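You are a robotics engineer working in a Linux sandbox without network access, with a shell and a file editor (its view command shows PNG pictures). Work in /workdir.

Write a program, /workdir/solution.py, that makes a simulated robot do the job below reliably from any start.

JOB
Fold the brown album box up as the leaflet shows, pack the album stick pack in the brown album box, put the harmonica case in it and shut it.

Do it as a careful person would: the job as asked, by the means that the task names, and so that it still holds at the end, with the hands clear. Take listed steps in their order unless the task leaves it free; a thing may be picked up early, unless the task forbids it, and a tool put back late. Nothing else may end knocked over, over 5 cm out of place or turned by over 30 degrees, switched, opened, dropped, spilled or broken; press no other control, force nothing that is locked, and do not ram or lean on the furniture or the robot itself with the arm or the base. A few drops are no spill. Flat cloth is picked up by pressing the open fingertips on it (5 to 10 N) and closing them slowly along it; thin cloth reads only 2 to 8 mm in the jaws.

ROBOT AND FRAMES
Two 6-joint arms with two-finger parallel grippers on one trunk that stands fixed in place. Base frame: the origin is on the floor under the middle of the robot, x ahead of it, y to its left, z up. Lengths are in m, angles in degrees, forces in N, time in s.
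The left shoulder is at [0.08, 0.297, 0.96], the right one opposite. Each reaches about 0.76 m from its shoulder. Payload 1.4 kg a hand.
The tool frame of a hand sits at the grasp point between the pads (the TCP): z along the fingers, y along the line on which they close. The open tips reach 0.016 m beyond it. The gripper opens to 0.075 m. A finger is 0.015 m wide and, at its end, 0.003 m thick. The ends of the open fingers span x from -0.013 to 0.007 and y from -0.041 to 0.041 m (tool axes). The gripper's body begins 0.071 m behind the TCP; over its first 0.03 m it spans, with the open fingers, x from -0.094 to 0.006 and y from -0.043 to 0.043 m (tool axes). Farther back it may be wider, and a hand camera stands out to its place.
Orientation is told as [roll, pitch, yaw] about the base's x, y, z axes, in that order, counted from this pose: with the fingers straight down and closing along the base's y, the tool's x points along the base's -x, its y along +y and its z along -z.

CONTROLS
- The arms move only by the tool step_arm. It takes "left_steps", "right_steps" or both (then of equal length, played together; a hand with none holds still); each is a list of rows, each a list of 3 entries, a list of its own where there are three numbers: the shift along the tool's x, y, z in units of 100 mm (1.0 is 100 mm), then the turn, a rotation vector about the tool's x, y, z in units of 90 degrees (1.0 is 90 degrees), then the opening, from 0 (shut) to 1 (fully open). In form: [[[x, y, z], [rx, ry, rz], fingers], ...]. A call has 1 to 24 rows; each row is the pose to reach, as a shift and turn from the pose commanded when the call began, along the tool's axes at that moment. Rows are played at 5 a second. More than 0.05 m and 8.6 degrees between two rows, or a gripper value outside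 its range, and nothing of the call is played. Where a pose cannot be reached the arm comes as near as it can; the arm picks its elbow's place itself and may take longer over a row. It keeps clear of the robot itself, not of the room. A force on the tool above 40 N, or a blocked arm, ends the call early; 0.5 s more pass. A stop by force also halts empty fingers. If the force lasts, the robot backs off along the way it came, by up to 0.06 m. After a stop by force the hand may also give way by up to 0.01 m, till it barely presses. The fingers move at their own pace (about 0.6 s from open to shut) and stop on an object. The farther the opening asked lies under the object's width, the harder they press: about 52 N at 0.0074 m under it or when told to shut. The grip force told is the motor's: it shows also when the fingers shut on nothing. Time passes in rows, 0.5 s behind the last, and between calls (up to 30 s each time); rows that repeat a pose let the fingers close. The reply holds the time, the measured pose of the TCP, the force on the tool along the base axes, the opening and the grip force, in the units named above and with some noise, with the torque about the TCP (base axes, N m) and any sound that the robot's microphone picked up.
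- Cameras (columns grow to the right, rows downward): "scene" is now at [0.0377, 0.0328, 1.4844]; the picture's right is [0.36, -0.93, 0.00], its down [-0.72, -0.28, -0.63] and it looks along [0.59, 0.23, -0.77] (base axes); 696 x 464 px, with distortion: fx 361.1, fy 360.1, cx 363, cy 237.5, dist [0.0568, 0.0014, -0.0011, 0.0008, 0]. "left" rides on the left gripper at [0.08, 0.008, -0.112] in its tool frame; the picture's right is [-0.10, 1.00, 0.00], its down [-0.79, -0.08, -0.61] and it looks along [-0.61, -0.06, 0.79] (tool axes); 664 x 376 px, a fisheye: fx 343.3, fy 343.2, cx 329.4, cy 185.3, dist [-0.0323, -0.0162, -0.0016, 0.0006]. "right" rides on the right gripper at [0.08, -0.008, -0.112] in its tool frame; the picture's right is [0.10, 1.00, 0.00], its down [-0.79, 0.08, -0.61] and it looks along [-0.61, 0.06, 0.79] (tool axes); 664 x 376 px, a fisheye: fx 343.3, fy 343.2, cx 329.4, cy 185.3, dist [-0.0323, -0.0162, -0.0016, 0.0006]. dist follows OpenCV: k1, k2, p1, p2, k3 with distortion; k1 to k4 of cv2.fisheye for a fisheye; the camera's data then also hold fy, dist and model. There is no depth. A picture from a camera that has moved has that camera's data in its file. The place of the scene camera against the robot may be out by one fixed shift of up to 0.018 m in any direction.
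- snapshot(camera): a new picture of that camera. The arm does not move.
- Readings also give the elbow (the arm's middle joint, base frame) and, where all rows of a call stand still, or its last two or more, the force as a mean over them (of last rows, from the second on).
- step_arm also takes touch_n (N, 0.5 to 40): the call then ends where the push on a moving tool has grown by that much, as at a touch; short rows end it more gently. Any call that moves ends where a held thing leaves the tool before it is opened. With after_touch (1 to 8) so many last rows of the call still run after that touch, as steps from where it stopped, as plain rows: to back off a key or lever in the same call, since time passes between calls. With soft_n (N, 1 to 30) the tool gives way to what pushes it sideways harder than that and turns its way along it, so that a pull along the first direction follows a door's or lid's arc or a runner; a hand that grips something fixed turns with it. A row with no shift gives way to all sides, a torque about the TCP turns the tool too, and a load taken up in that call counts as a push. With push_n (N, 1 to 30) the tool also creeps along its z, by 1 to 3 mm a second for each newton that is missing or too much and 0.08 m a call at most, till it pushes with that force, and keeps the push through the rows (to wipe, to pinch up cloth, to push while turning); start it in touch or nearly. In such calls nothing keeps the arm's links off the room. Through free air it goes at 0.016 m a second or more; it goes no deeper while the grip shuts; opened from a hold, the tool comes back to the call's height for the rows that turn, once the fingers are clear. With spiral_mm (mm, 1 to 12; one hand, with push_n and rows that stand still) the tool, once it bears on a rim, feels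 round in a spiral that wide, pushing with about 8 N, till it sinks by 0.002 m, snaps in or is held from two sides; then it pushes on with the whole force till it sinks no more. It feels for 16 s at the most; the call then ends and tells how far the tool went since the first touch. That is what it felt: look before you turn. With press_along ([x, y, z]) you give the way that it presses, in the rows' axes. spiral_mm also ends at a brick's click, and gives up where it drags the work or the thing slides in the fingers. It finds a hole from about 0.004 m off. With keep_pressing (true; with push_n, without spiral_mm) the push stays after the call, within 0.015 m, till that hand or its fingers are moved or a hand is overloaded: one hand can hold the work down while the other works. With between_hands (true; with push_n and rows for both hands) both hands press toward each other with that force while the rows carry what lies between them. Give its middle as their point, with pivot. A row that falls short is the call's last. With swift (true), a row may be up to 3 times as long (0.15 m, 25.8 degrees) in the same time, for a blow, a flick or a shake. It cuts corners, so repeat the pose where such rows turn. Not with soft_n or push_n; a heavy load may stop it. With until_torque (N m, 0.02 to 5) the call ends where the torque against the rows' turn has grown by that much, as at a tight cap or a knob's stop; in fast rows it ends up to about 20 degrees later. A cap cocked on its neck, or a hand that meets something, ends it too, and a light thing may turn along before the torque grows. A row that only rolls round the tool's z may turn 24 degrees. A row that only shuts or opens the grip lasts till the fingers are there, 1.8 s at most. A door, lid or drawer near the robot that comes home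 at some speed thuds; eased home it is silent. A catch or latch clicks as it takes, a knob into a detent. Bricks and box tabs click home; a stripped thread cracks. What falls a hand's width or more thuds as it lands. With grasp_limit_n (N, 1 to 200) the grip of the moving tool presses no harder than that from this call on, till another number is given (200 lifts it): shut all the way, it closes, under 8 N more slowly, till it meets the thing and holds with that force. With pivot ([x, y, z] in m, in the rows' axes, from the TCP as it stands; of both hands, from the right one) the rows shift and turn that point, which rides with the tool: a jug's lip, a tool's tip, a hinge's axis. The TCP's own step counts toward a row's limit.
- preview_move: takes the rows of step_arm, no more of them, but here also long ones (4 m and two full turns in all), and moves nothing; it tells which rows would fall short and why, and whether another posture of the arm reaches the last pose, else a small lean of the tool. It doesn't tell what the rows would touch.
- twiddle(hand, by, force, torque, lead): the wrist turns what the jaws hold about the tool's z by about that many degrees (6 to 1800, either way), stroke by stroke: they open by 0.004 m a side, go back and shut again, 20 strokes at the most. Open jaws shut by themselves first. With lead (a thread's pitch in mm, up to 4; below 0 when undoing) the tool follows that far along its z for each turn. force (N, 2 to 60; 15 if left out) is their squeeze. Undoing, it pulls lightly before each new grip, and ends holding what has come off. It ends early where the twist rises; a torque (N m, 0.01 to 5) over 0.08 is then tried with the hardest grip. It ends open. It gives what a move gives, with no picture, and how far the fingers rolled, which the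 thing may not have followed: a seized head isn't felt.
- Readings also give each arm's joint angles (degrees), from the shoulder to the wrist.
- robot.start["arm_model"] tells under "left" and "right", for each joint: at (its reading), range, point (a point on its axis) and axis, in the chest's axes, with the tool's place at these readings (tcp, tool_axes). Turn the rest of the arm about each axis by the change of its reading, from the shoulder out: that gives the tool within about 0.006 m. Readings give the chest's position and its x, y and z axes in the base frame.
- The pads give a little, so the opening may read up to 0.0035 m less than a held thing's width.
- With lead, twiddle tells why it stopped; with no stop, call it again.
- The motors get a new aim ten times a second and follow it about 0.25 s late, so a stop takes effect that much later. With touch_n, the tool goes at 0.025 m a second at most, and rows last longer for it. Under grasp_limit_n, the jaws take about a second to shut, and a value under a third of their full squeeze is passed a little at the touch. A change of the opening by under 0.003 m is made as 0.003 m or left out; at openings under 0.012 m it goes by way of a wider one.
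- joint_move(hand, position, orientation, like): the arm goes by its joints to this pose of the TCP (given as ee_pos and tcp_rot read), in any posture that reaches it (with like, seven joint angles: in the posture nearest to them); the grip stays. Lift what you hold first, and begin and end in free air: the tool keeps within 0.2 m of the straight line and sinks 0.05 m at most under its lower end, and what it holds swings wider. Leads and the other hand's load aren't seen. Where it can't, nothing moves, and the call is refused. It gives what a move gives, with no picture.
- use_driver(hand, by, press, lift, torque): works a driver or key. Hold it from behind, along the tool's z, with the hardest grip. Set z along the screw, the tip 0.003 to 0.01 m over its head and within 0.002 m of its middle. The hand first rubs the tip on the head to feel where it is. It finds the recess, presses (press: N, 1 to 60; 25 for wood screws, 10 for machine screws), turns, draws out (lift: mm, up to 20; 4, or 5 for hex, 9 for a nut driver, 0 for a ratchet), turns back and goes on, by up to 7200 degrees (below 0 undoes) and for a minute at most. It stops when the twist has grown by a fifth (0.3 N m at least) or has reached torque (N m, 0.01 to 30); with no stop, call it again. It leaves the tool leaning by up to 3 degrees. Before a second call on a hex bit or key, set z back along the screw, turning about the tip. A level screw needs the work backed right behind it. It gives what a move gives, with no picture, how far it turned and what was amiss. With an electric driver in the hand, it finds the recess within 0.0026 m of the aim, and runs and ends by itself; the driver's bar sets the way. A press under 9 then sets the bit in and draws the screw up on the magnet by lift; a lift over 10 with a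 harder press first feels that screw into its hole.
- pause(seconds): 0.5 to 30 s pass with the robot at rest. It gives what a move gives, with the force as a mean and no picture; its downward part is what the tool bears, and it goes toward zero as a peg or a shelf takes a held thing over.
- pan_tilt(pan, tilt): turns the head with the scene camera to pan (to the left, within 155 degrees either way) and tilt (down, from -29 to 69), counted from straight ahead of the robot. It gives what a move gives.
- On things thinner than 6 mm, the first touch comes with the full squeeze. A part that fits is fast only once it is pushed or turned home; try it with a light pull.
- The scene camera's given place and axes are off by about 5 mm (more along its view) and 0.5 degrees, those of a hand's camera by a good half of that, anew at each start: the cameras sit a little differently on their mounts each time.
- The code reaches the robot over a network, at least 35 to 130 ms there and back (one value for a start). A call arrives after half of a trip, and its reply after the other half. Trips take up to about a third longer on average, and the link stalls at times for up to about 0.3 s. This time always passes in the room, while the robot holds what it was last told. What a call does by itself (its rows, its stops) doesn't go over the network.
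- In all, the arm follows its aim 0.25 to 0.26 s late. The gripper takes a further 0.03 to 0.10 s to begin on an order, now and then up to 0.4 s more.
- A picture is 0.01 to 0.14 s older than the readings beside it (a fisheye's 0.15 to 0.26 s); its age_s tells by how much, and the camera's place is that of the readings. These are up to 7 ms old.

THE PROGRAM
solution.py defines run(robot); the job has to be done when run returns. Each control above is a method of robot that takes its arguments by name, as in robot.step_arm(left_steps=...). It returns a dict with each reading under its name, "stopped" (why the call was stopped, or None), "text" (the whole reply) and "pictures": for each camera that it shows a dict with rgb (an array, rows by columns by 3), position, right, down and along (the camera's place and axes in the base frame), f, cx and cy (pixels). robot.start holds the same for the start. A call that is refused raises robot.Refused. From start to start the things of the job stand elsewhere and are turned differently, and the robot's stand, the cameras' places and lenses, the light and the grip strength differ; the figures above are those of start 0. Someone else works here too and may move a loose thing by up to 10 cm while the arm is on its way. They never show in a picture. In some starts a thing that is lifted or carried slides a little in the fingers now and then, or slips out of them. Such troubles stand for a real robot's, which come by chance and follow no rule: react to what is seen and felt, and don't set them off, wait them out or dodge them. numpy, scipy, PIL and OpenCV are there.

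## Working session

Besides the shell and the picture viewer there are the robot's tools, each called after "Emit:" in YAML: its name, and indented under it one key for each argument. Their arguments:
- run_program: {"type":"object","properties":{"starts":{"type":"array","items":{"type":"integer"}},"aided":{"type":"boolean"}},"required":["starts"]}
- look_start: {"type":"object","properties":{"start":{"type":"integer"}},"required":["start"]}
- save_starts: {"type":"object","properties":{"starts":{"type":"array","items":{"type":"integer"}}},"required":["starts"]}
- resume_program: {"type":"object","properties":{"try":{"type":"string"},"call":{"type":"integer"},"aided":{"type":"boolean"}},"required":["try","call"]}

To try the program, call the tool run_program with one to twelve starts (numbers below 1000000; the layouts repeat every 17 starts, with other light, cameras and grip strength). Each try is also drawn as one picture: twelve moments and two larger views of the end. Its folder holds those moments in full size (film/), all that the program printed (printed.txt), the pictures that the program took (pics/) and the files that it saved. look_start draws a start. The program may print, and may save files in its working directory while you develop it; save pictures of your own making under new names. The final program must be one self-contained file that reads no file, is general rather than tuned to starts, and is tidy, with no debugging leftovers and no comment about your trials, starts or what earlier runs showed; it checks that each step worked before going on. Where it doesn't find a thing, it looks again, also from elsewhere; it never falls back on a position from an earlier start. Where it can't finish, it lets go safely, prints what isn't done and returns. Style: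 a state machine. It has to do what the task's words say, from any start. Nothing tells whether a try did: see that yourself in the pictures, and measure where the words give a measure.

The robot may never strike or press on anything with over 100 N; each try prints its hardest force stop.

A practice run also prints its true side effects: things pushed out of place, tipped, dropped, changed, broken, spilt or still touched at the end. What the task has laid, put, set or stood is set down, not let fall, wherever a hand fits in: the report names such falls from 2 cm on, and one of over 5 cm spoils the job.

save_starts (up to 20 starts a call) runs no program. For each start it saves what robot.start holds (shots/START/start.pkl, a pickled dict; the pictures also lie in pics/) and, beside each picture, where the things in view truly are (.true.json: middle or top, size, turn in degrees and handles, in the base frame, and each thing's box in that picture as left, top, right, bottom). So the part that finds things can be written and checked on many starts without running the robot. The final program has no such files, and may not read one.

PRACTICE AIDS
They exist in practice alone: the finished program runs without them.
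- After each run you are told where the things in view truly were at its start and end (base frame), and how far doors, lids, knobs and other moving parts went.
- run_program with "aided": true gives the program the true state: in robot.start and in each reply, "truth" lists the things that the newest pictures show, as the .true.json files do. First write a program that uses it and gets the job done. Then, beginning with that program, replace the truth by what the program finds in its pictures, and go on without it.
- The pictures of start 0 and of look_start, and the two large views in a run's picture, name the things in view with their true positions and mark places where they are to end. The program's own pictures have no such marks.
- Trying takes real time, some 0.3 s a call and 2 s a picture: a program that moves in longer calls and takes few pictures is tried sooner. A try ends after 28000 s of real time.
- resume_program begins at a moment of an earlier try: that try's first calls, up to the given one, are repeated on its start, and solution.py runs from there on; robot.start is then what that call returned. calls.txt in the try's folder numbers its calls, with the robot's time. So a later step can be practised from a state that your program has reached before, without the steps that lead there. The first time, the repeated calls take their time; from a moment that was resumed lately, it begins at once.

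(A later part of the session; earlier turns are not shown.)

Emit:
resume_program:
  try: "039_start13"
  call: 411
  aided: true

```text
start 13: the program ran to its end; ended at 750 s after 24 calls; force stops 0; side effects: none; picture: runs/042_start13/film.png
truly, at the start (base frame, m): brown album box middle [0.414, 0.234, 0.741], turned 37.0 degrees; album stick pack middle [0.547, 0.004, 0.749], turned 61.0 degrees; brown album box inside top [0.413, 0.235, 0.743], turned 37.0 degrees; harmonica case middle [0.652, 0.072, 0.751], turned -22.0 degrees; brown album box back wall middle [0.35, 0.318, 0.741], turned to -0.0 degrees (shut 90.0, open 0.0); brown album box left back ear middle [0.254, 0.244, 0.741], turned to 0.0 degrees (shut 90.0, open 0.0); brown album box left side middle [0.318, 0.16, 0.741], turned to 0.0 degrees (shut 90.0, open 0.0); brown album box lid middle [0.289, 0.399, 0.741], turned to 0.0 degrees (shut 90.0, open 0.0); brown album box left lid wing middle [0.199, 0.334, 0.741], turned to 0.0 degrees (shut 90.0, open 0.0); brown album box right back ear middle [0.446, 0.391, 0.741], turned to 0.0 degrees (shut 90.0, open 0.0); brown album box right side middle [0.511, 0.307, 0.741], turned to 0.0 degrees (shut 90.0, open 0.0); brown album box right lid wing middle [0.375, 0.468, 0.741], turned to 0.0 degrees (shut 90.0, open 0.0); brown album box front wall middle [0.479, 0.149, 0.741], turned to -0.0 degrees (shut 90.0, open 0.0); brown album box left front ear middle [0.383, 0.075, 0.741], turned to -0.0 degrees (shut 90.0, open 0.0); brown album box lid flap middle [0.23, 0.475, 0.741], turned to 0.0 degrees (shut 90.0, open 0.0); brown album box wall top middle [0.496, 0.127, 0.741], turned to -0.0 degrees (shut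 90.0, open 0.0)
truly, at the end (base frame, m): brown album box middle [0.489, 0.05, 0.741], turned 14.0 degrees; album stick pack middle [0.447, 0.038, 0.752], turned 106.0 degrees; brown album box inside top [0.489, 0.051, 0.743], turned 14.0 degrees; harmonica case middle [0.523, 0.056, 0.754], turned -77.0 degrees; brown album box back wall middle [0.464, 0.153, 0.743], turned to 2.4 degrees (shut 90.0, open 0.0); brown album box right back ear middle [0.537, 0.143, 0.766], turned to 89.2 degrees (shut 90.0, open 0.0); brown album box left back ear middle [0.404, 0.11, 0.766], turned to 89.2 degrees (shut 90.0, open 0.0); brown album box lid middle [0.439, 0.251, 0.743], turned to -2.7 degrees (shut 90.0, open 0.0); brown album box right side middle [0.583, 0.073, 0.766], turned to 89.8 degrees (shut 90.0, open 0.0); brown album box right lid wing middle [0.526, 0.276, 0.762], turned to 97.9 degrees (shut 90.0, open 0.0); brown album box left lid wing middle [0.351, 0.232, 0.762], turned to 94.4 degrees (shut 90.0, open 0.0); brown album box left side middle [0.396, 0.027, 0.766], turned to 90.6 degrees (shut 90.0, open 0.0); brown album box inner wall middle [0.507, -0.023, 0.767], turned to 93.6 degrees (shut 90.0, open 0.0); brown album box wall top middle [0.508, -0.026, 0.791], turned to 85.5 degrees (shut 90.0, open 0.0); brown album box front wall middle [0.509, -0.03, 0.766], turned to 89.4 degrees (shut 90.0, open 0.0); brown album box right front ear middle [0.574, -0.01, 0.766], turned to 89.6 degrees (shut 90.0, open 0.0)
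truly, parts that move: brown album box back wall turns from 90 (shut) to 0 (open) degrees: -0 at the start, -0 to 8.5 on the way, 2.4 at the end; brown album box left back ear turns from 90 (shut) to 0 (open) degrees: 0 at the start, 0 to 89.3 on the way, 89.2 at the end; brown album box left side turns from 90 (shut) to 0 (open) degrees: 0 at the start, 0 to 90.7 on the way, 90.6 at the end; brown album box lid turns from 90 (shut) to 0 (open) degrees: 0 at the start, -4 to 1.4 on the way, -2.7 at the end; brown album box left lid wing turns from 90 (shut) to 0 (open) degrees: 0 at the start, 0 to 159.9 on the way, 94.4 at the end; brown album box right back ear turns from 90 (shut) to 0 (open) degrees: 0 at the start, 0 to 89.3 on the way, 89.2 at the end; brown album box right side turns from 90 (shut) to 0 (open) degrees: 0 at the start, 0 to 89.9 on the way, 89.8 at the end; brown album box right lid wing turns from 90 (shut) to 0 (open) degrees: 0 at the start, 0 to 165.9 on the way, 97.9 at the end
```

```bash
/workdir/dev/lg | sed 's/inner=94 //; s/be[LR]=[0-9]* //g'
```

```text
holder [-5.7 55.8]
417 down tip [223.   7.] felt [ 0.7 -0.9] wL=94 lid=-3 flap=23 wR=98 box(489,51,14,z0,t0)
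418 touch tip [194.   2.] felt [-0.6 -1. ] back=2 wL=94 lid=-3 flap=30 wR=98 box(489,51,14,z0,t0)
419 lid 30 tip [169.  87.] felt [-0.6 -0.6] back=2 wL=94 lid=-3 flap=38 wR=98 box(489,51,14,z0,t0)
420 lid 60 tip [ 92. 152.] felt [-0.2 -0.2] back=2 wL=94 lid=-3 wR=98 box(489,51,14,z0,t0)
421 lid 90 tip [  7. 140.] felt [-0.5 -1. ] back=2 wL=94 lid=-3 wR=98 box(489,51,14,z0,t0)
422 lid 120 tip [-16.  83.] felt [ 0.1 -0.1] back=2 wL=94 lid=-3 wR=98 box(489,51,14,z0,t0)
423 lid 135 tip [-10.  63.] felt [-0.5 -1. ] back=2 wL=94 lid=-3 wR=98 box(489,51,14,z0,t0)
424 holder off tip [-9. 61.] felt [-0.4 -0.5] back=2 wL=94 lid=-3 wR=98 box(489,50,14,z0,t0)
425 lid 143 tip [-12.  54.] felt [-1.  -1.5] back=2 wL=94 lid=-3 wR=98 box(489,50,14,z0,t0)
426 lid 150 tip [-14.  56.] felt [-1.1 -1.3] back=2 wL=94 lid=-3 wR=98 box(489,50,14,z0,t0)
427 lid 155 tip [-19.  55.] felt [-0.4 -1.2] back=2 wL=94 lid=-3 wR=98 box(489,50,14,z0,t0)
428 lid 155 tip [-15.  50.] felt [-0.6 -0.7] back=2 wL=94 lid=-3 wR=98 box(489,50,14,z0,t0)
CHECKPOINT ajar 430 back=2 front=89 wL=94 sL=91 lid=-3 feR=90 wR=98 sR=90 top=86 box(489,50,14,z0,t0)
  TEXT 432 right hand OOR: row 14 (row 14: the arm would meet the other arm; short by 0.004 m and 0.0 degrees)
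  TEXT 433 left hand OOR: row 1 (row 1: the arm would meet the other arm; short by 0.006 m and 2.0 degrees)
  TEXT 433 right hand OOR: row 1 (row 1: the arm would meet the other arm; short by 0.014 m and 1.0 degrees)
433 flap 55 tip [27. 32.] felt [0.3 1.3] back=2 wL=94 lid=-3 wR=98 box(489,50,14,z0,t0)
     [-183.4   32.3] 0.7265494378056473 [-25.   25.   -6.3] [  8.1 -25.   25. ]
  TEXT 434 left hand OOR: row 1 (row 1: the arm would meet the other arm; short by 0.015 m and 2.0 degrees)
  TEXT 434 right hand OOR: row 1 (row 1: the arm would meet the other arm; short by 0.046 m and 2.0 degrees)
434 flap 65 tip [27. 32.] felt [0.3 1.4] back=2 wL=94 lid=-3 wR=98 box(489,50,14,z0,t0)
     [-184.3   30. ] 0.7866429224509573 [-25.   25.   -9.7] [ 12.2 -25.   25. ]
  TEXT 435 left hand OOR: row 1 (row 1: the arm would meet the other arm; short by 0.015 m and 2.0 degrees)
```

```bash
cd /workdir/dev; python3 - <<'EOF'
s=open('r3.py').read()
s=s.replace("L.jump(g.pose((225, 130), 0, -40, 0))","L.jump(g.pose((250, 110), 0, -40, 0))").replace("L.glide(tip((222, 15), -50)); L.glide(tip((222, 3), -50, press=1), speed=0.02)","L.glide(tip((245, 40), -50), tip((232, 12), -50)); L.glide(tip((228, 3), -50, press=2), speed=0.02)")
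s=s.replace("lidrep(rig, 'lid %d' % part[-1])","lidrep(rig, 'lid %d' % part[-1])\n        if things(rig.reply['truth'])['back wall']['now'] < 10: return")
open('r3.py','w').write(s)
EOF
./mk.sh xp.py f1.py f1t.py st.py f2.py r3.py
```

```text
(no output)
```

Emit:
resume_program:
  try: "039_start13"
  call: 411
  aided: true

```text
start 13: the program ran to its end; ended at 780 s after 39 calls; force stops 0; side effects: merch box lid is still touched; picture: runs/043_start13/film.png
truly, at the start (base frame, m): brown album box middle [0.414, 0.234, 0.741], turned 37.0 degrees; album stick pack middle [0.547, 0.004, 0.749], turned 61.0 degrees; brown album box inside top [0.413, 0.235, 0.743], turned 37.0 degrees; harmonica case middle [0.652, 0.072, 0.751], turned -22.0 degrees; brown album box back wall middle [0.35, 0.318, 0.741], turned to -0.0 degrees (shut 90.0, open 0.0); brown album box left back ear middle [0.254, 0.244, 0.741], turned to 0.0 degrees (shut 90.0, open 0.0); brown album box left side middle [0.318, 0.16, 0.741], turned to 0.0 degrees (shut 90.0, open 0.0); brown album box lid middle [0.289, 0.399, 0.741], turned to 0.0 degrees (shut 90.0, open 0.0); brown album box left lid wing middle [0.199, 0.334, 0.741], turned to 0.0 degrees (shut 90.0, open 0.0); brown album box right back ear middle [0.446, 0.391, 0.741], turned to 0.0 degrees (shut 90.0, open 0.0); brown album box right side middle [0.511, 0.307, 0.741], turned to 0.0 degrees (shut 90.0, open 0.0); brown album box right lid wing middle [0.375, 0.468, 0.741], turned to 0.0 degrees (shut 90.0, open 0.0); brown album box front wall middle [0.479, 0.149, 0.741], turned to -0.0 degrees (shut 90.0, open 0.0); brown album box left front ear middle [0.383, 0.075, 0.741], turned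 to -0.0 degrees (shut 90.0, open 0.0); brown album box lid flap middle [0.23, 0.475, 0.741], turned to 0.0 degrees (shut 90.0, open 0.0); brown album box wall top middle [0.496, 0.127, 0.741], turned to -0.0 degrees (shut 90.0, open 0.0)
truly, at the end (base frame, m): brown album box middle [0.487, 0.052, 0.741], turned 14.0 degrees; album stick pack middle [0.445, 0.041, 0.752], turned 106.0 degrees; brown album box inside top [0.487, 0.054, 0.743], turned 14.0 degrees; harmonica case middle [0.521, 0.059, 0.754], turned -77.0 degrees; brown album box lid middle [0.473, 0.109, 0.85], turned to 57.6 degrees (shut 90.0, open 0.0); brown album box lid flap middle [0.488, 0.049, 0.919], turned to 39.2 degrees (shut 90.0, open 0.0); brown album box right lid wing middle [0.564, 0.114, 0.842], turned to 97.3 degrees (shut 90.0, open 0.0); brown album box left lid wing middle [0.389, 0.07, 0.842], turned to 94.3 degrees (shut 90.0, open 0.0); brown album box back wall middle [0.464, 0.141, 0.764], turned to 66.2 degrees (shut 90.0, open 0.0); brown album box right back ear middle [0.535, 0.145, 0.766], turned to 88.5 degrees (shut 90.0, open 0.0); brown album box left back ear middle [0.401, 0.111, 0.766], turned to 90.0 degrees (shut 90.0, open 0.0); brown album box wall top middle [0.506, -0.024, 0.791], turned to 85.6 degrees (shut 90.0, open 0.0); brown album box front wall middle [0.507, -0.027, 0.766], turned to 89.4 degrees (shut 90.0, open 0.0); brown album box inner wall middle [0.505, -0.021, 0.767], turned to 93.5 degrees (shut 90.0, open 0.0); brown album box right side middle [0.581, 0.076, 0.766], turned to 89.7 degrees (shut 90.0, open 0.0); brown album box left side middle [0.394, 0.028, 0.766], turned to 90.5 degrees (shut 90.0, open 0.0)
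truly, parts that move: brown album box back wall turns from 90 (shut) to 0 (open) degrees: -0 at the start, -0 to 90.5 on the way, 66.2 at the end; brown album box left back ear turns from 90 (shut) to 0 (open) degrees: 0 at the start, 0 to 90.1 on the way, 90 at the end; brown album box left side turns from 90 (shut) to 0 (open) degrees: 0 at the start, 0 to 90.6 on the way, 90.5 at the end; brown album box lid turns from 90 (shut) to 0 (open) degrees: 0 at the start, -0.7 to 87.2 on the way, 57.6 at the end; brown album box left lid wing turns from 90 (shut) to 0 (open) degrees: 0 at the start, 0 to 94.4 on the way, 94.3 at the end; brown album box right back ear turns from 90 (shut) to 0 (open) degrees: 0 at the start, 0 to 90.1 on the way, 88.5 at the end; brown album box right side turns from 90 (shut) to 0 (open) degrees: 0 at the start, 0 to 89.8 on the way, 89.7 at the end; brown album box right lid wing turns from 90 (shut) to 0 (open) degrees: 0 at the start, 0 to 97.9 on the way, 97.3 at the end
```

```bash
/workdir/dev/lg | sed 's/inner=94 //; s/be[LR]=[0-9]* //g; s/w[LR]=9[48] //g'
```

```text
holder [-4.8 55.9]
417 down tip [236.  -2.] felt [-1.5 -1.8] back=2 flap=50 box(489,51,14,z0,t0)
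418 touch tip [198.  -2.] felt [-1.2 -0.6] back=4 flap=54 box(489,51,14,z0,t0)
419 lid 30 tip [171.  84.] felt [-1.8 -0.9] back=22 lid=9 flap=50 box(489,51,14,z1,t0)
420 lid 60 tip [ 99. 149.] felt [-1.5  0.2] back=48 lid=13 flap=49 box(489,51,14,z2,t1)
421 lid 90 tip [ 12. 139.] felt [-0.8 -0.5] back=80 lid=10 flap=49 box(489,51,14,z1,t0)
422 lid 120 tip [-19.  93.] felt [-0.6 -1.9] back=90 lid=30 flap=49 box(489,51,14,z0,t0)
423 lid 135 tip [-12.  73.] felt [-1.3 -2.8] back=90 lid=42 flap=49 box(489,51,14,z0,t0)
424 holder off tip [-12.  73.] felt [-1.3 -3. ] back=90 lid=42 flap=49 box(489,50,14,z0,t0)
425 lid 143 tip [-18.  66.] felt [-1.1 -3.3] back=90 lid=52 flap=49 box(489,50,14,z0,t0)
426 lid 150 tip [-18.  61.] felt [-1.3 -4.5] back=90 lid=56 flap=49 box(489,50,14,z0,t0)
427 lid 155 tip [-20.  55.] felt [-1.  -4.8] back=90 lid=62 flap=49 box(489,50,14,z0,t0)
428 lid 155 tip [-20.  54.] felt [-0.6 -4.5] back=90 lid=65 flap=49 box(489,50,14,z0,t0)
CHECKPOINT ajar 430 back=90 front=89 sL=91 lid=65 flap=49 sR=90 top=86 box(489,50,14,z0,t0)
432 flap 55 tip [-20.  54.] felt [-0.8 -4.4] back=90 lid=65 flap=54 box(489,51,14,z0,t0)
     [  9.1 100.6] -1.4079458036285792 [-0.9  1.3 -1.3] [-6.4  3.1 -3.1]
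433 flap 65 tip [-21.  54.] felt [-0.7 -3.1] back=90 lid=67 flap=67 box(489,51,14,z0,t0)
     [ 2.7 92.2] -1.6747039801812509 [-1.3  1.5 -0.4] [-6.5  3.8 -2.9]
434 flap 75 tip [-21.  53.] felt [-0.6 -2.1] back=89 lid=68 flap=73 box(489,51,14,z0,t0)
     [-0.9 90. ] -2.5870345756442745 [-1.8  2.1  0. ] [-6.3  4.5 -2.6]
435 flap 85 tip [-18.  53.] felt [-1.6 -2.7] back=87 lid=69 flap=81 box(489,51,14,z0,t0)
     [-6.6 87.3] -2.8938549483387113 [-2.2  2.3  0.8] [-6.   4.4 -2.4]
436 flap 95 tip [-18.  54.] felt [-2.6 -2.9] back=86 lid=69 flap=90 box(488,51,14,z0,t0)
     [-12.4  88. ] -3.3893239207551047 [-2.2  2.3  0.8] [-5.3  4.2 -2.4]
437 flap 103 tip [-17.  54.] felt [-3. -3.] back=85 lid=72 flap=89 box(487,54,14,z0,t0)
     [-17.7  87.9] -3.0498604937639278 [-1.7  1.9  0.6] [-3.4  3.9 -2.3]
438 flap 108 tip [-18.  54.] felt [-3.2 -3.2] back=85 lid=72 flap=89 box(487,54,14,z0,t0)
     [-18.1  88. ] -3.5888454474058324 [-1.5  2.   0.4] [-1.9  3.6 -2.1]
439 down 4 tip [-17.  50.] felt [-4.1 -4.1] back=86 lid=76 flap=84 box(487,54,14,z0,t0)
     [-19.7  83.7] -2.6210255896092853
440 down 8 tip [-18.  47.] felt [-4.5 -4.1] back=86 lid=79 flap=82 box(487,54,14,z0,t0)
     [-15.5  71.3] -2.767141408853848
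441 down 11 tip [-19.  46.] felt [-5.5 -5.5] back=87 lid=78 flap=83 box(487,54,14,z0,t0)
     [-9.4 61.4] -3.2985584686377103
443 off tip [-16.  39.] felt [-0.8 -4.5] back=87 lid=87 flap=47 wR=97 box(486,55,14,z0,t0)
CHECKPOINT tucked 443 back=87 front=89 sL=91 lid=87 flap=47 wR=97 sR=90 top=86 box(486,55,14,z0,t0)
445 lid 174 tip [-19.  36.] felt [-1.1 -7.1] back=90 lid=86 flap=37 wR=97 box(486,55,14,z0,t0)
446 lid 180 tip [-20.  35.] felt [ -2.2 -10.8] back=90 lid=86 flap=35 wR=97 box(486,55,14,z0,t0)
447 lid 180 tip [-21.  35.] felt [ -1.8 -15.4] back=90 lid=87 flap=31 wR=97 box(486,55,14,z0,t0)
448 off tip [-13. 128.] felt [-0.7 -1. ] back=67 lid=58 flap=39 wR=97 box(487,52,14,z0,t0)
450 later tip [-14. 130.] felt [-0.8 -1.2] back=66 lid=58 flap=39 wR=97 box(487,52,14,z0,t0)
```

```bash
cd /workdir/dev; python3 embed.py 043 ajar
python3 - <<'EOF'
s=open('r3.py').read()
head=s[:s.index('def run(')]
open('f3.py','w').write(head)
open('r4.py','w').write('''
def run(robot):
    rig, b = restore(robot, BLOB); L, R = rig.arms['left'], rig.arms['right']
    g = CUR['g'] = Straddle(b.frames(), 'back', 0, 1, -5); h = Straddle(b.frames(), 'front', 0, -1, 10)
    def tip(place, tilt, gap=0, **k): return g.pose(place, -gap / 2 - 3, tilt, gap, **k)
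    def on_lid(total, inward=0): return tip(lid_at(total, 52), -33, 60, inward=3 * sin(total) + inward, press=-3 * cos(total))
    a = b.angles(); total = a['back'] + a['lid']; sv = Servo(rig); sv.last[L] = on_lid(155); sv.lead[L] = np.array([-6.4, 3.1, -3.1]) / 1000; sv.last[L].at += sv.lead[L]
    def on_flap(total, flap, r, f=0):
        p = lid_at(total, 153.1) + polar(r, total + flap) + polar(1.5, total + flap - 90)
        return h.pose((-p[0] - 163.4, p[1]), -1.5, -45, 0, inward=f)
    R.glide(on_flap(total, 30, 45), on_flap(total, 45, 34), speed=0.04)
    def show(t): lidrep(rig, t); P('    ', h.measure(R.here().at), '%.1f' % (R.felt() @ h.out))
    for flap in (60, 80, 100):
        f = np.interp(flap, (50, 95), (0, 3.5))
        sv.go({R: on_flap(total, flap, np.interp(flap, (55, 100), (33, 28)), f), L: on_lid(155, f)}); show('flap %d' % flap)
    for d, z in ((0, 86), (4, 76), (8, 66), (11, 58)):
        sv.go({R: h.pose((-23, z), -1.5, -45, 0, inward=4), L: on_lid(155 + d, 4)}); show('down %d' % d)
    rig.view('scene')
    together(rig, {R: [h.pose((15, 65), 0, -45, 0)], L: [on_lid(168).but(push=-EZ * 5)]}, sv.last); lidrep(rig, 'off'); save(rig, 'tucked')
    R.glide(h.pose((100, 130), 0, -45, 0)); last = on_lid(168).but(push=-EZ * 5)
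    for total, f in ((174, 6), (180, 8), (180, 12)):
        pose = on_lid(total).but(push=-EZ * f); L.glide(pose, start=last, speed=0.04); last = pose; lidrep(rig, 'lid %d' % total)
    L.glide(tip((-48, 58), -33, 72), tip((-48, 150), -33, 72), start=last, speed=0.04); lidrep(rig, 'off'); rig.view('scene'); rig.call('pause', seconds=20); lidrep(rig, 'later')
''')
EOF
./mk.sh xp.py f1.py f1t.py st.py f2.py f3.py r4.py
```

```text
(no output)
```

Emit:
resume_program:
  try: "043_start13"
  call: 430
  aided: true

```text
start 13: the program ran to its end; ended at 778 s after 17 calls; force stops 0; side effects: none; picture: runs/044_start13/film.png
truly, at the start (base frame, m): brown album box middle [0.414, 0.234, 0.741], turned 37.0 degrees; album stick pack middle [0.547, 0.004, 0.749], turned 61.0 degrees; brown album box inside top [0.413, 0.235, 0.743], turned 37.0 degrees; harmonica case middle [0.652, 0.072, 0.751], turned -22.0 degrees; brown album box back wall middle [0.35, 0.318, 0.741], turned to -0.0 degrees (shut 90.0, open 0.0); brown album box left back ear middle [0.254, 0.244, 0.741], turned to 0.0 degrees (shut 90.0, open 0.0); brown album box left side middle [0.318, 0.16, 0.741], turned to 0.0 degrees (shut 90.0, open 0.0); brown album box lid middle [0.289, 0.399, 0.741], turned to 0.0 degrees (shut 90.0, open 0.0); brown album box left lid wing middle [0.199, 0.334, 0.741], turned to 0.0 degrees (shut 90.0, open 0.0); brown album box right back ear middle [0.446, 0.391, 0.741], turned to 0.0 degrees (shut 90.0, open 0.0); brown album box right side middle [0.511, 0.307, 0.741], turned to 0.0 degrees (shut 90.0, open 0.0); brown album box right lid wing middle [0.375, 0.468, 0.741], turned to 0.0 degrees (shut 90.0, open 0.0); brown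 album box front wall middle [0.479, 0.149, 0.741], turned to -0.0 degrees (shut 90.0, open 0.0); brown album box left front ear middle [0.383, 0.075, 0.741], turned to -0.0 degrees (shut 90.0, open 0.0); brown album box lid flap middle [0.23, 0.475, 0.741], turned to 0.0 degrees (shut 90.0, open 0.0); brown album box wall top middle [0.496, 0.127, 0.741], turned to -0.0 degrees (shut 90.0, open 0.0)
truly, at the end (base frame, m): brown album box middle [0.486, 0.055, 0.741], turned 14.0 degrees; album stick pack middle [0.444, 0.043, 0.752], turned 106.0 degrees; brown album box inside top [0.486, 0.056, 0.743], turned 14.0 degrees; harmonica case middle [0.52, 0.06, 0.754], turned -77.0 degrees; brown album box lid middle [0.485, 0.061, 0.787], turned to 94.9 degrees (shut 90.0, open 0.0); brown album box back wall middle [0.466, 0.135, 0.766], turned to 87.6 degrees (shut 90.0, open 0.0); brown album box right back ear middle [0.534, 0.148, 0.766], turned to 89.4 degrees (shut 90.0, open 0.0); brown album box left back ear middle [0.4, 0.114, 0.766], turned to 89.5 degrees (shut 90.0, open 0.0); brown album box wall top middle [0.506, -0.022, 0.791], turned to 85.5 degrees (shut 90.0, open 0.0); brown album box right lid wing middle [0.572, 0.081, 0.768], turned to 96.7 degrees (shut 90.0, open 0.0); brown album box front wall middle [0.506, -0.025, 0.766], turned to 89.4 degrees (shut 90.0, open 0.0); brown album box inner wall middle [0.505, -0.018, 0.767], turned to 93.7 degrees (shut 90.0, open 0.0); brown album box right side middle [0.58, 0.078, 0.766], turned to 89.7 degrees (shut 90.0, open 0.0); brown album box left lid wing middle [0.397, 0.037, 0.768], turned to 93.9 degrees (shut 90.0, open 0.0); brown album box lid flap middle [0.504, -0.014, 0.764],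 turned to 84.8 degrees (shut 90.0, open 0.0); brown album box left side middle [0.393, 0.031, 0.766], turned to 90.6 degrees (shut 90.0, open 0.0)
truly, parts that move: brown album box back wall turns from 90 (shut) to 0 (open) degrees: -0 at the start, -0 to 90.5 on the way, 87.6 at the end; brown album box left back ear turns from 90 (shut) to 0 (open) degrees: 0 at the start, 0 to 90.1 on the way, 89.5 at the end; brown album box left side turns from 90 (shut) to 0 (open) degrees: 0 at the start, 0 to 90.6 on the way, 90.6 at the end; brown album box lid turns from 90 (shut) to 0 (open) degrees: 0 at the start, -0.7 to 94.9 on the way, 94.9 at the end; brown album box left lid wing turns from 90 (shut) to 0 (open) degrees: 0 at the start, 0 to 94.4 on the way, 93.9 at the end; brown album box right back ear turns from 90 (shut) to 0 (open) degrees: 0 at the start, 0 to 90.1 on the way, 89.4 at the end; brown album box right side turns from 90 (shut) to 0 (open) degrees: 0 at the start, 0 to 89.8 on the way, 89.7 at the end; brown album box right lid wing turns from 90 (shut) to 0 (open) degrees: 0 at the start, 0 to 97.9 on the way, 96.7 at the end
```

```bash
/workdir/dev/lg | sed 's/inner=94 //; s/be[LR]=[0-9]* //g; s/w[LR]=9[48] //g'
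```

```text
432 flap 60 tip [-21.  54.] felt [-0.8 -3.8] back=90 lid=65 flap=58 box(489,51,14,z0,t0)
     [ 7.  98.4] -2.0
433 flap 80 tip [-22.  54.] felt [-1.4 -2.9] back=90 lid=66 flap=82 box(489,51,14,z0,t0)
     [-4.6 88.4] -3.0
434 flap 100 tip [-20.  54.] felt [-1.3 -1.3] back=85 lid=73 flap=94 box(489,52,14,z0,t0)
     [-18.1  85. ] -3.3
435 down 0 tip [-18.  54.] felt [-3.  -2.4] back=85 lid=73 flap=94 box(487,54,14,z0,t0)
     [-21.5  89.9] -4.0
436 down 4 tip [-17.  52.] felt [-4.4 -4.1] back=85 lid=73 flap=100 box(487,54,14,z0,t0)
     [-21.   78.2] -4.4
437 down 8 tip [-18.  49.] felt [-4.7 -3.8] back=86 lid=77 flap=106 box(487,54,14,z0,t0)
     [-22.6  67.4] -3.9
438 down 11 tip [-18.  45.] felt [-5.4 -4.6] back=86 lid=80 flap=108 box(487,54,14,z0,t0)
     [-24.7  56.4] -3.4
440 off tip [-18.  41.] felt [-1.5 -6.5] back=87 lid=84 flap=92 wR=97 box(487,54,14,z0,t0)
CHECKPOINT tucked 440 back=87 front=89 sL=91 lid=84 flap=92 wR=97 sR=90 top=86 box(487,54,14,z0,t0)
442 lid 174 tip [-19.  31.] felt [-1.2 -6.9] back=88 lid=95 flap=85 wR=97 box(487,55,14,z0,t0)
443 lid 180 tip [-20.  31.] felt [ -1.6 -10. ] back=88 lid=95 flap=85 wR=97 box(487,55,14,z0,t0)
444 lid 180 tip [-21.  31.] felt [ -1.6 -15. ] back=88 lid=95 flap=85 wR=97 box(487,55,14,z0,t0)
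445 off tip [-15. 129.] felt [-0.1  0.2] back=88 lid=95 flap=85 wR=97 box(486,55,14,z0,t0)
447 later tip [-15. 131.] felt [-0.3 -0.3] back=88 lid=95 flap=85 wR=97 box(486,55,14,z0,t0)
```

```bash
cd /workdir/dev; df -h /workdir | tail -1; du -sh ../runs; ls ../runs/028*/pics ../runs/022_start13/pics | tr '\n' ' '; python3 - <<'EOF'
import pickle,cv2,numpy as np
ims=[]
for n in (0,1,2,6,7,9,10,14,16):
    d=pickle.load(open(f'scans/{n}.pkl','rb'))
    if n==0: print(d.keys(), [type(x) for x in d['views'][0]], d['views'][0][0], d['start'].keys())
    v=d['views'][0]; pic=[x for x in v if isinstance(x,dict) and 'rgb' in x][0]
    im=pic['rgb'][:,:,::-1].copy(); im=cv2.resize(im,None,fx=.72,fy=.72,interpolation=cv2.INTER_AREA); cv2.putText(im,str(n),(5,20),0,.7,(0,255,255),2); ims.append(im)
cv2.imwrite('/tmp/m.png',np.vstack([np.hstack(ims[k:k+3]) for k in (0,3,6)]))
EOF
```

```text
/dev/vda        252G  2.2G   79G   3% /
664M	../runs
../runs/022_start13/pics: 000_left.json 000_left.png 000_right.json 000_right.png 000_scene.json 000_scene.png 006_left.json 006_left.png 010_left.json 010_left.png 013_left.json 013_left.png 017_left.json 017_left.png 027_left.json 027_left.png 037_left.json 037_left.png 047_left.json 047_left.png 057_left.json 057_left.png 065_left.json 065_left.png 072_left.json 072_left.png 080_left.json 080_left.png 087_left.json 087_left.png 097_left.json 097_left.png 107_left.json 107_left.png 116_left.json 116_left.png 127_left.json 127_left.png 134_left.json 134_left.png 141_left.json 141_left.png 148_left.json 148_left.png 154_left.json 154_left.png 164_left.json 164_left.png  ../runs/028_start13/pics: 259_left.json 259_left.png 276_right.json 276_right.png 279_right.json 279_right.png 282_right.json 282_right.png 311_scene.json 311_scene.png dict_keys(['start',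 'views', 'truth']) [<class 'dict'>, <class 'dict'>] {'position': array([0.0369, 0.0303, 1.4823]), 'right': array([ 0.3428, -0.9394,  0.    ]), 'down': array([-0.7412, -0.2704, -0.6144]), 'along': array([ 0.5772,  0.2106, -0.789 ]), 'f': 361.1, 'cx': 363.0, 'cy': 237.5, 'fy': 360.1, 'dist': array([ 0.0568,  0.0014, -0.0011,  0.0008,  0.    ]), 'model': 'radial', 'age_s': 0.037, 'rgb': array([[[206, 190, 178],
        [207, 192, 180],
        [208, 193, 181],
        ...,
        [ 43,  39,  38],
        [ 43,  39,  37],
        [ 41,  38,  36]],

       [[206, 191, 177],
        [208, 193, 179],
        [207, 193, 179],
        ...,
        [ 45,  41,  39],
        [ 45,  41,  39],
        [ 45,  41,  39]],

       [[208, 193, 180],
        [209, 193, 180],
        [207, 192, 179],
        ...,
        [ 47,  43,  41],
        [ 49,  45,  43],
        [ 48,  44,  42]],

       ...,

       [[ 82,  72,  63],
        [ 84,  73,  64],
        [ 83,  74,  64],
        ...,
        [ 27,  24,  13],
        [ 75,  68,  52],
        [130, 121, 102]],

       [[ 82,  72,  63],
        [ 83,  72,  64],
        [ 83,  72,  63],
        ...,
        [ 12,   9,   2],
        [ 33,  29,  19],
        [ 79,  73,  60]],

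       [[ 81,  72,  63],
        [ 81,  72,  63],
        [ 83,  73,  63],
        ...,
        [ 14,  13,   9],
        [ 13,  11,   5],
        [ 30,  25,  18]]], shape=(464, 696, 3), dtype=uint8)} dict_keys(['stopped', 'text', 'time', 'left_ee_pos', 'left_tcp_rot', 'left_contact_force', 'left_wrist_torque', 'left_gripper_width', 'left_grip_force', 'left_joint angles', 'left_elbow', 'right_ee_pos', 'right_tcp_rot', 'right_contact_force', 'right_wrist_torque', 'right_gripper_width', 'right_grip_force', 'right_joint angles', 'right_elbow', 'chest position', 'chest axes', 'head pan, tilt', 'truth', 'pictures', 'arm_model'])
```

View /tmp/m.png

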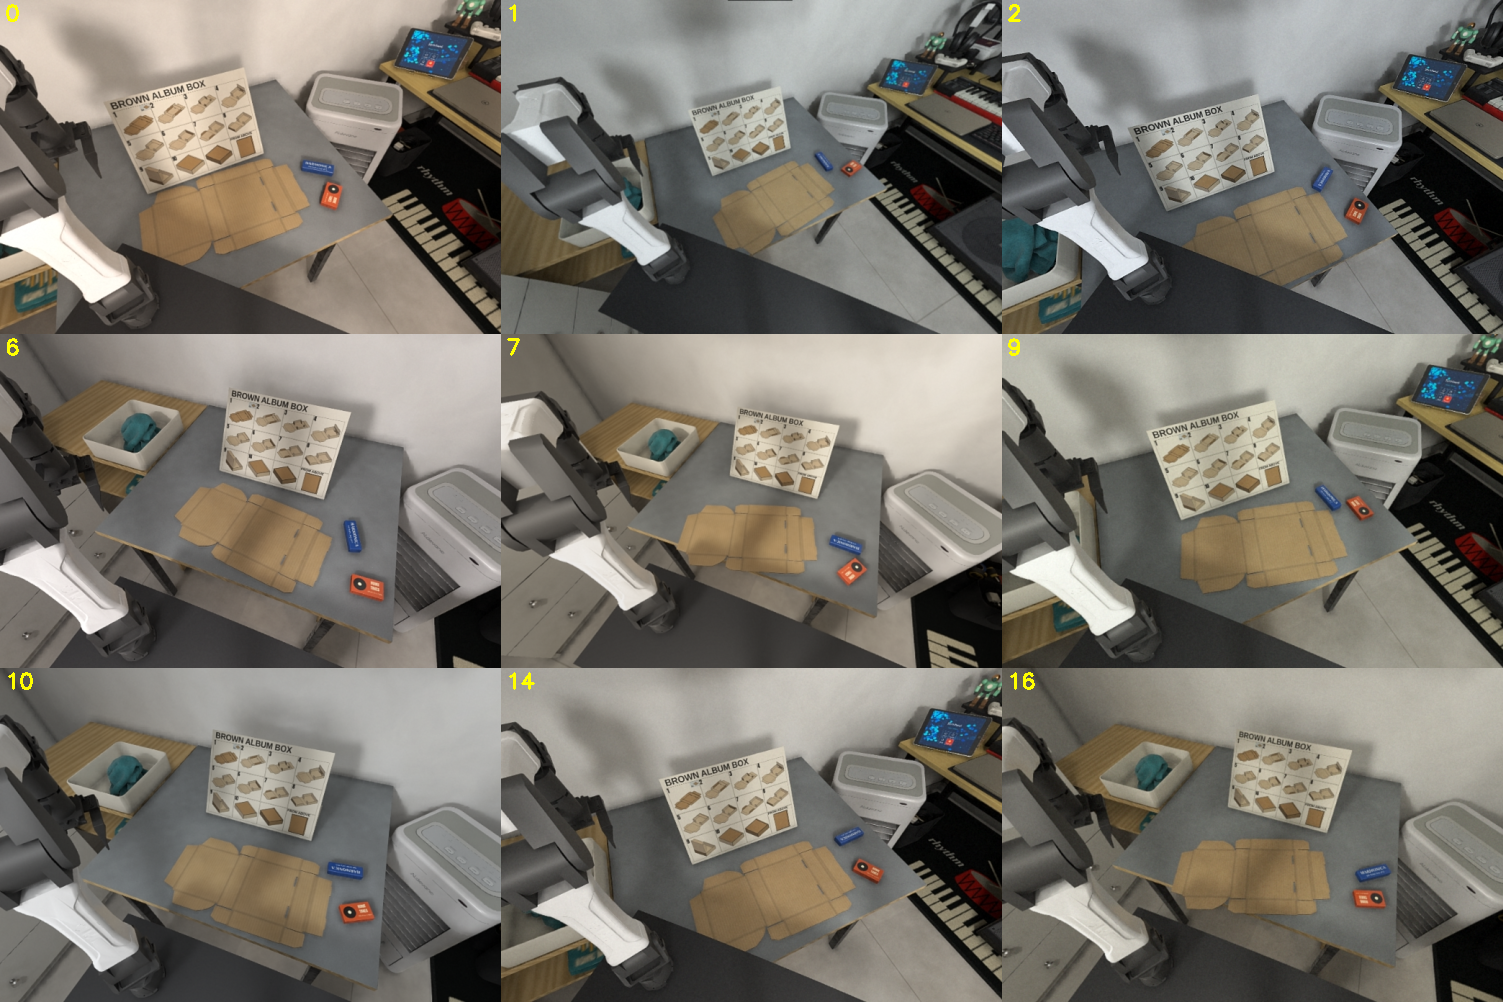

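```bash
cd /workdir/dev; cat e5.py maps.py; python3 - <<'EOF'
import pickle,numpy as np
np.set_printoptions(precision=3,suppress=True,linewidth=200)
d=pickle.load(open('scans/0.pkl','rb'))
print(d['views'][0][1].keys(), d['views'][0][1]['left'])
T=d['truth']; T=T['things'] if isinstance(T,dict) else T
for t in T:
    if 'box' not in t['name']: print(t)
for n in range(17):
    d=pickle.load(open(f'scans/{n}.pkl','rb')); T=d['truth']; T=T['things'] if isinstance(T,dict) else T
    print(n,d['views'][0][0]['f'],d['start']['head pan, tilt'],d['start']['left_ee_pos'],[(t['name'][:7],t['centre'],t['yaw']) for t in T if 'box' not in t['name']])
EOF
```

```text
def run(robot):
    rig = Rig(robot)
    for h in ROOT: rig.arms[h].jump(rig.arms[h].here().but(at=rig.arms[h].here().at + EZ * 0.005))
    for h in ROOT: park(rig, h)
    rig.call('pan_tilt', pan=20, tilt=52); v = rig.view('scene'); a = rig.reply.get('truth')
    rig.call('pan_tilt', pan=20, tilt=35); w = rig.view('scene')
    pickle.dump(dict(start={k: x for k, x in robot.start.items()}, views=[(x.picture, x.arms) for x in (v, w)], truth=[a, rig.reply.get('truth')]), open('scan.pkl', 'wb'))
from lib import *
ims=[]
for s in range(17):
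    D=pickle.load(open(f'scans/{s}.pkl','rb')); b=Belief(D['start']); v=View('scene',*D['views'][0]); cam=b.camera(v)[0]
    res=0.0035; xs=np.arange(0.95,0,-res); ys=np.arange(0.8,-0.42,-res); Y,X=np.meshgrid(ys,xs)
    uv=cam.project(np.stack([X,Y,0*X+TABLE],-1)).astype(np.float32); im=cv2.remap(v.picture['rgb'][:,:,::-1].copy(),uv[...,0],uv[...,1],cv2.INTER_LINEAR)
    px=lambda p:(int((0.8-p[1])/res),int((0.95-p[0])/res))
    for h in ROOT:
        for r,c in((0.48,(0,255,0)),(0.65,(0,0,255))): cv2.circle(im,px(ROOT[h]),int(r/res),c,1)
    cv2.line(im,px((0.168,0.43)),px((0.168,-0.43)),(255,255,0),1); cv2.putText(im,str(s),(5,20),0,0.7,(0,255,255),2); ims.append(im)
ims+= [0*im]*3
cv2.imwrite('/tmp/m.png',np.vstack([np.hstack(ims[i:i+5]) for i in range(0,20,5)]))
dict_keys(['left', 'right']) (array([53.16 , 10.298, 87.698, 81.964, 89.201,  2.861]), array([ 0.257,  0.644, -0.682,  1.   , -0.485,  1.   ]), array([0., 0., 0., 0., 0., 0.]), 0.075)Traceback (most recent call last):
  File "<stdin>", line 7, in <module>
TypeError: list indices must be integers or slices, not str
```

```bash
cd /workdir/dev; python3 - <<'EOF'
import pickle,numpy as np,glob,json
from lib import *
from lay import truth
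for n in range(17):
    d=pickle.load(open(f'scans/{n}.pkl','rb')); T=truth(n)
    if n==0: print(d['truth'][0].__class__,[t for k,t in T.items() if 'leaf' in k or 'harm' in k])
    print(n,d['views'][0][0]['f'],d['start']['head pan, tilt'],d['start']['left_ee_pos'],[(k[:7],t['centre'][:2],t.get('yaw')) for k,t in T.items() if 'now' not in t and k not in('box','inside')])
EOF
python3 maps.py
```

```text
<class 'list'> [{'name': 'harmonica case', 'centre': [0.638, 0.041, 0.751], 'size': [0.108, 0.036, 0.023], 'yaw': -84.0, 'tilt': 0, 'foot_top_z': [0.74, 0.763]}]
0 361.1 [21.4, 50.8] [0.3038, 0.2521, 0.9522] [('album s', [0.543, -0.026], 178.0), ('harmoni', [0.638, 0.041], -84.0)]
1 272.4 [-3.3, 56.9] [0.3113, 0.115, 0.9828] [('album s', [0.709, -0.166], -33.0), ('harmoni', [0.709, -0.038], 41.0)]
2 325.6 [1.1, 61.6] [0.3189, 0.0957, 0.9539] [('album s', [0.506, -0.15], 166.0), ('harmoni', [0.6, -0.013], 167.0)]
3 290.0 [20.7, 55.4] [0.3453, 0.1953, 0.9749] [('album s', [0.533, -0.17], -127.0), ('harmoni', [0.644, -0.05], -38.0), ('album b', [0.565, 0.318], -45.0)]
4 284.9 [-2.3, 63.1] [0.3282, 0.2266, 0.9908] [('album s', [0.515, -0.06], 87.0), ('harmoni', [0.607, -0.002], -37.0), ('album b', [0.495, 0.389], -45.0)]
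5 356.6 [-2.8, 61.4] [0.3073, 0.1231, 0.9528] [('album s', [0.585, -0.154], 17.0), ('harmoni', [0.633, -0.07], -50.0)]
6 359.8 [-6.5, 64.5] [0.2484, 0.4778, 1.0115] [('album s', [0.399, -0.164], -86.0), ('harmoni', [0.554, -0.102], -162.0)]
7 299.5 [-6.9, 65.4] [0.3278, 0.2242, 0.9526] [('album s', [0.396, -0.156], 145.0), ('harmoni', [0.489, -0.124], 87.0)]
8 302.3 [9.8, 62.8] [0.3092, 0.2467, 1.0132] [('album s', [0.495, -0.068], -80.0), ('harmoni', [0.593, 0.068], -25.0), ('album b', [0.53, 0.424], -45.0)]
9 363.6 [22.1, 53.5] [0.342, 0.199, 0.9536] [('album s', [0.681, -0.094], 44.0), ('harmoni', [0.688, 0.019], -131.0)]
10 359.8 [5.1, 60.9] [0.3469, 0.1902, 0.9534] [('album s', [0.41, -0.117], -62.0), ('harmoni', [0.539, -0.065], 98.0)]
11 290.1 [18.3, 56.0] [0.3148, 0.2442, 0.9522] [('album s', [0.555, -0.097], -173.0), ('harmoni', [0.646, 0.053], -166.0)]
12 261.8 [18.8, 62.0] [0.3487, 0.1853, 0.9533] [('album s', [0.537, -0.05], 77.0), ('harmoni', [0.631, 0.054], -36.0)]
13 305.0 [7.3, 57.4] [0.3219, 0.2763, 0.9536] [('album s', [0.547, 0.004], 61.0), ('harmoni', [0.652, 0.072], -22.0)]
14 344.1 [0.1, 57.4] [0.303, 0.1452, 0.9998] [('album s', [0.564, -0.139], -105.0), ('harmoni', [0.692, -0.058], 138.0)]
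15 344.8 [1.7, 60.1] [0.264, 0.0819, 1.012] [('album s', [0.562, -0.223], 72.0), ('harmoni', [0.596, -0.094], 129.0)]
16 339.3 [-8.1, 67.0] [0.2518, 0.4797, 0.9894] [('album s', [0.451, -0.157], 108.0), ('harmoni', [0.55, -0.161], -55.0)]
```

View /tmp/m.png

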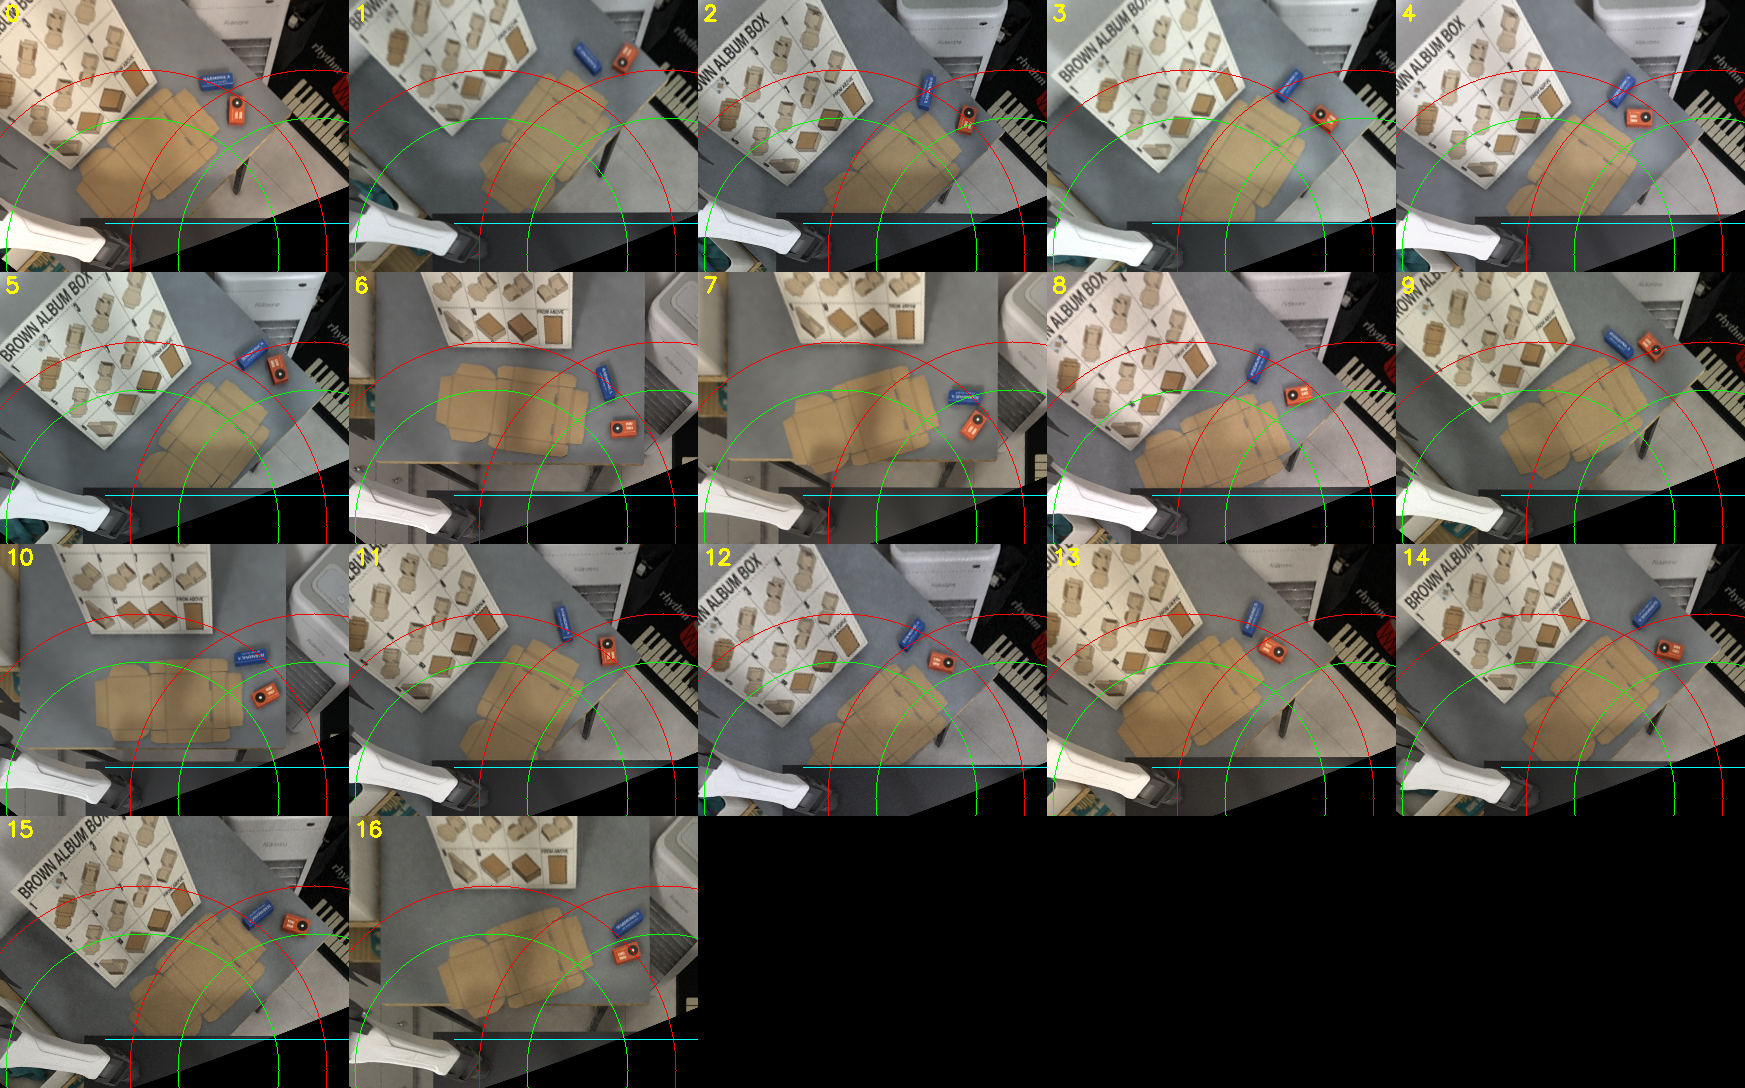

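```bash
cd /workdir/dev; python3 - <<'EOF'
import cv2,numpy as np,glob
fs=['022_start13/pics/047_left','022_start13/pics/080_left','022_start13/pics/164_left','028_start13/pics/259_left','028_start13/pics/276_right','028_start13/pics/282_right','039_start13/pics/397_left','039_start13/pics/461_left','041_start13/pics/'+sorted(glob.glob('../runs/040_start13/pics/*right.png'))[-1].split('/')[-1][:-4]]
fs[-1]=fs[-1].replace('041','040')
ims=[cv2.resize(cv2.rotate(cv2.imread('../runs/'+f+'.png'),cv2.ROTATE_180),None,fx=.8,fy=.8,interpolation=cv2.INTER_AREA) for f in fs]
cv2.imwrite('/tmp/m.png',np.vstack([np.hstack(ims[k:k+3]) for k in (0,3,6)]))
EOF
```

```text
(no output)
```

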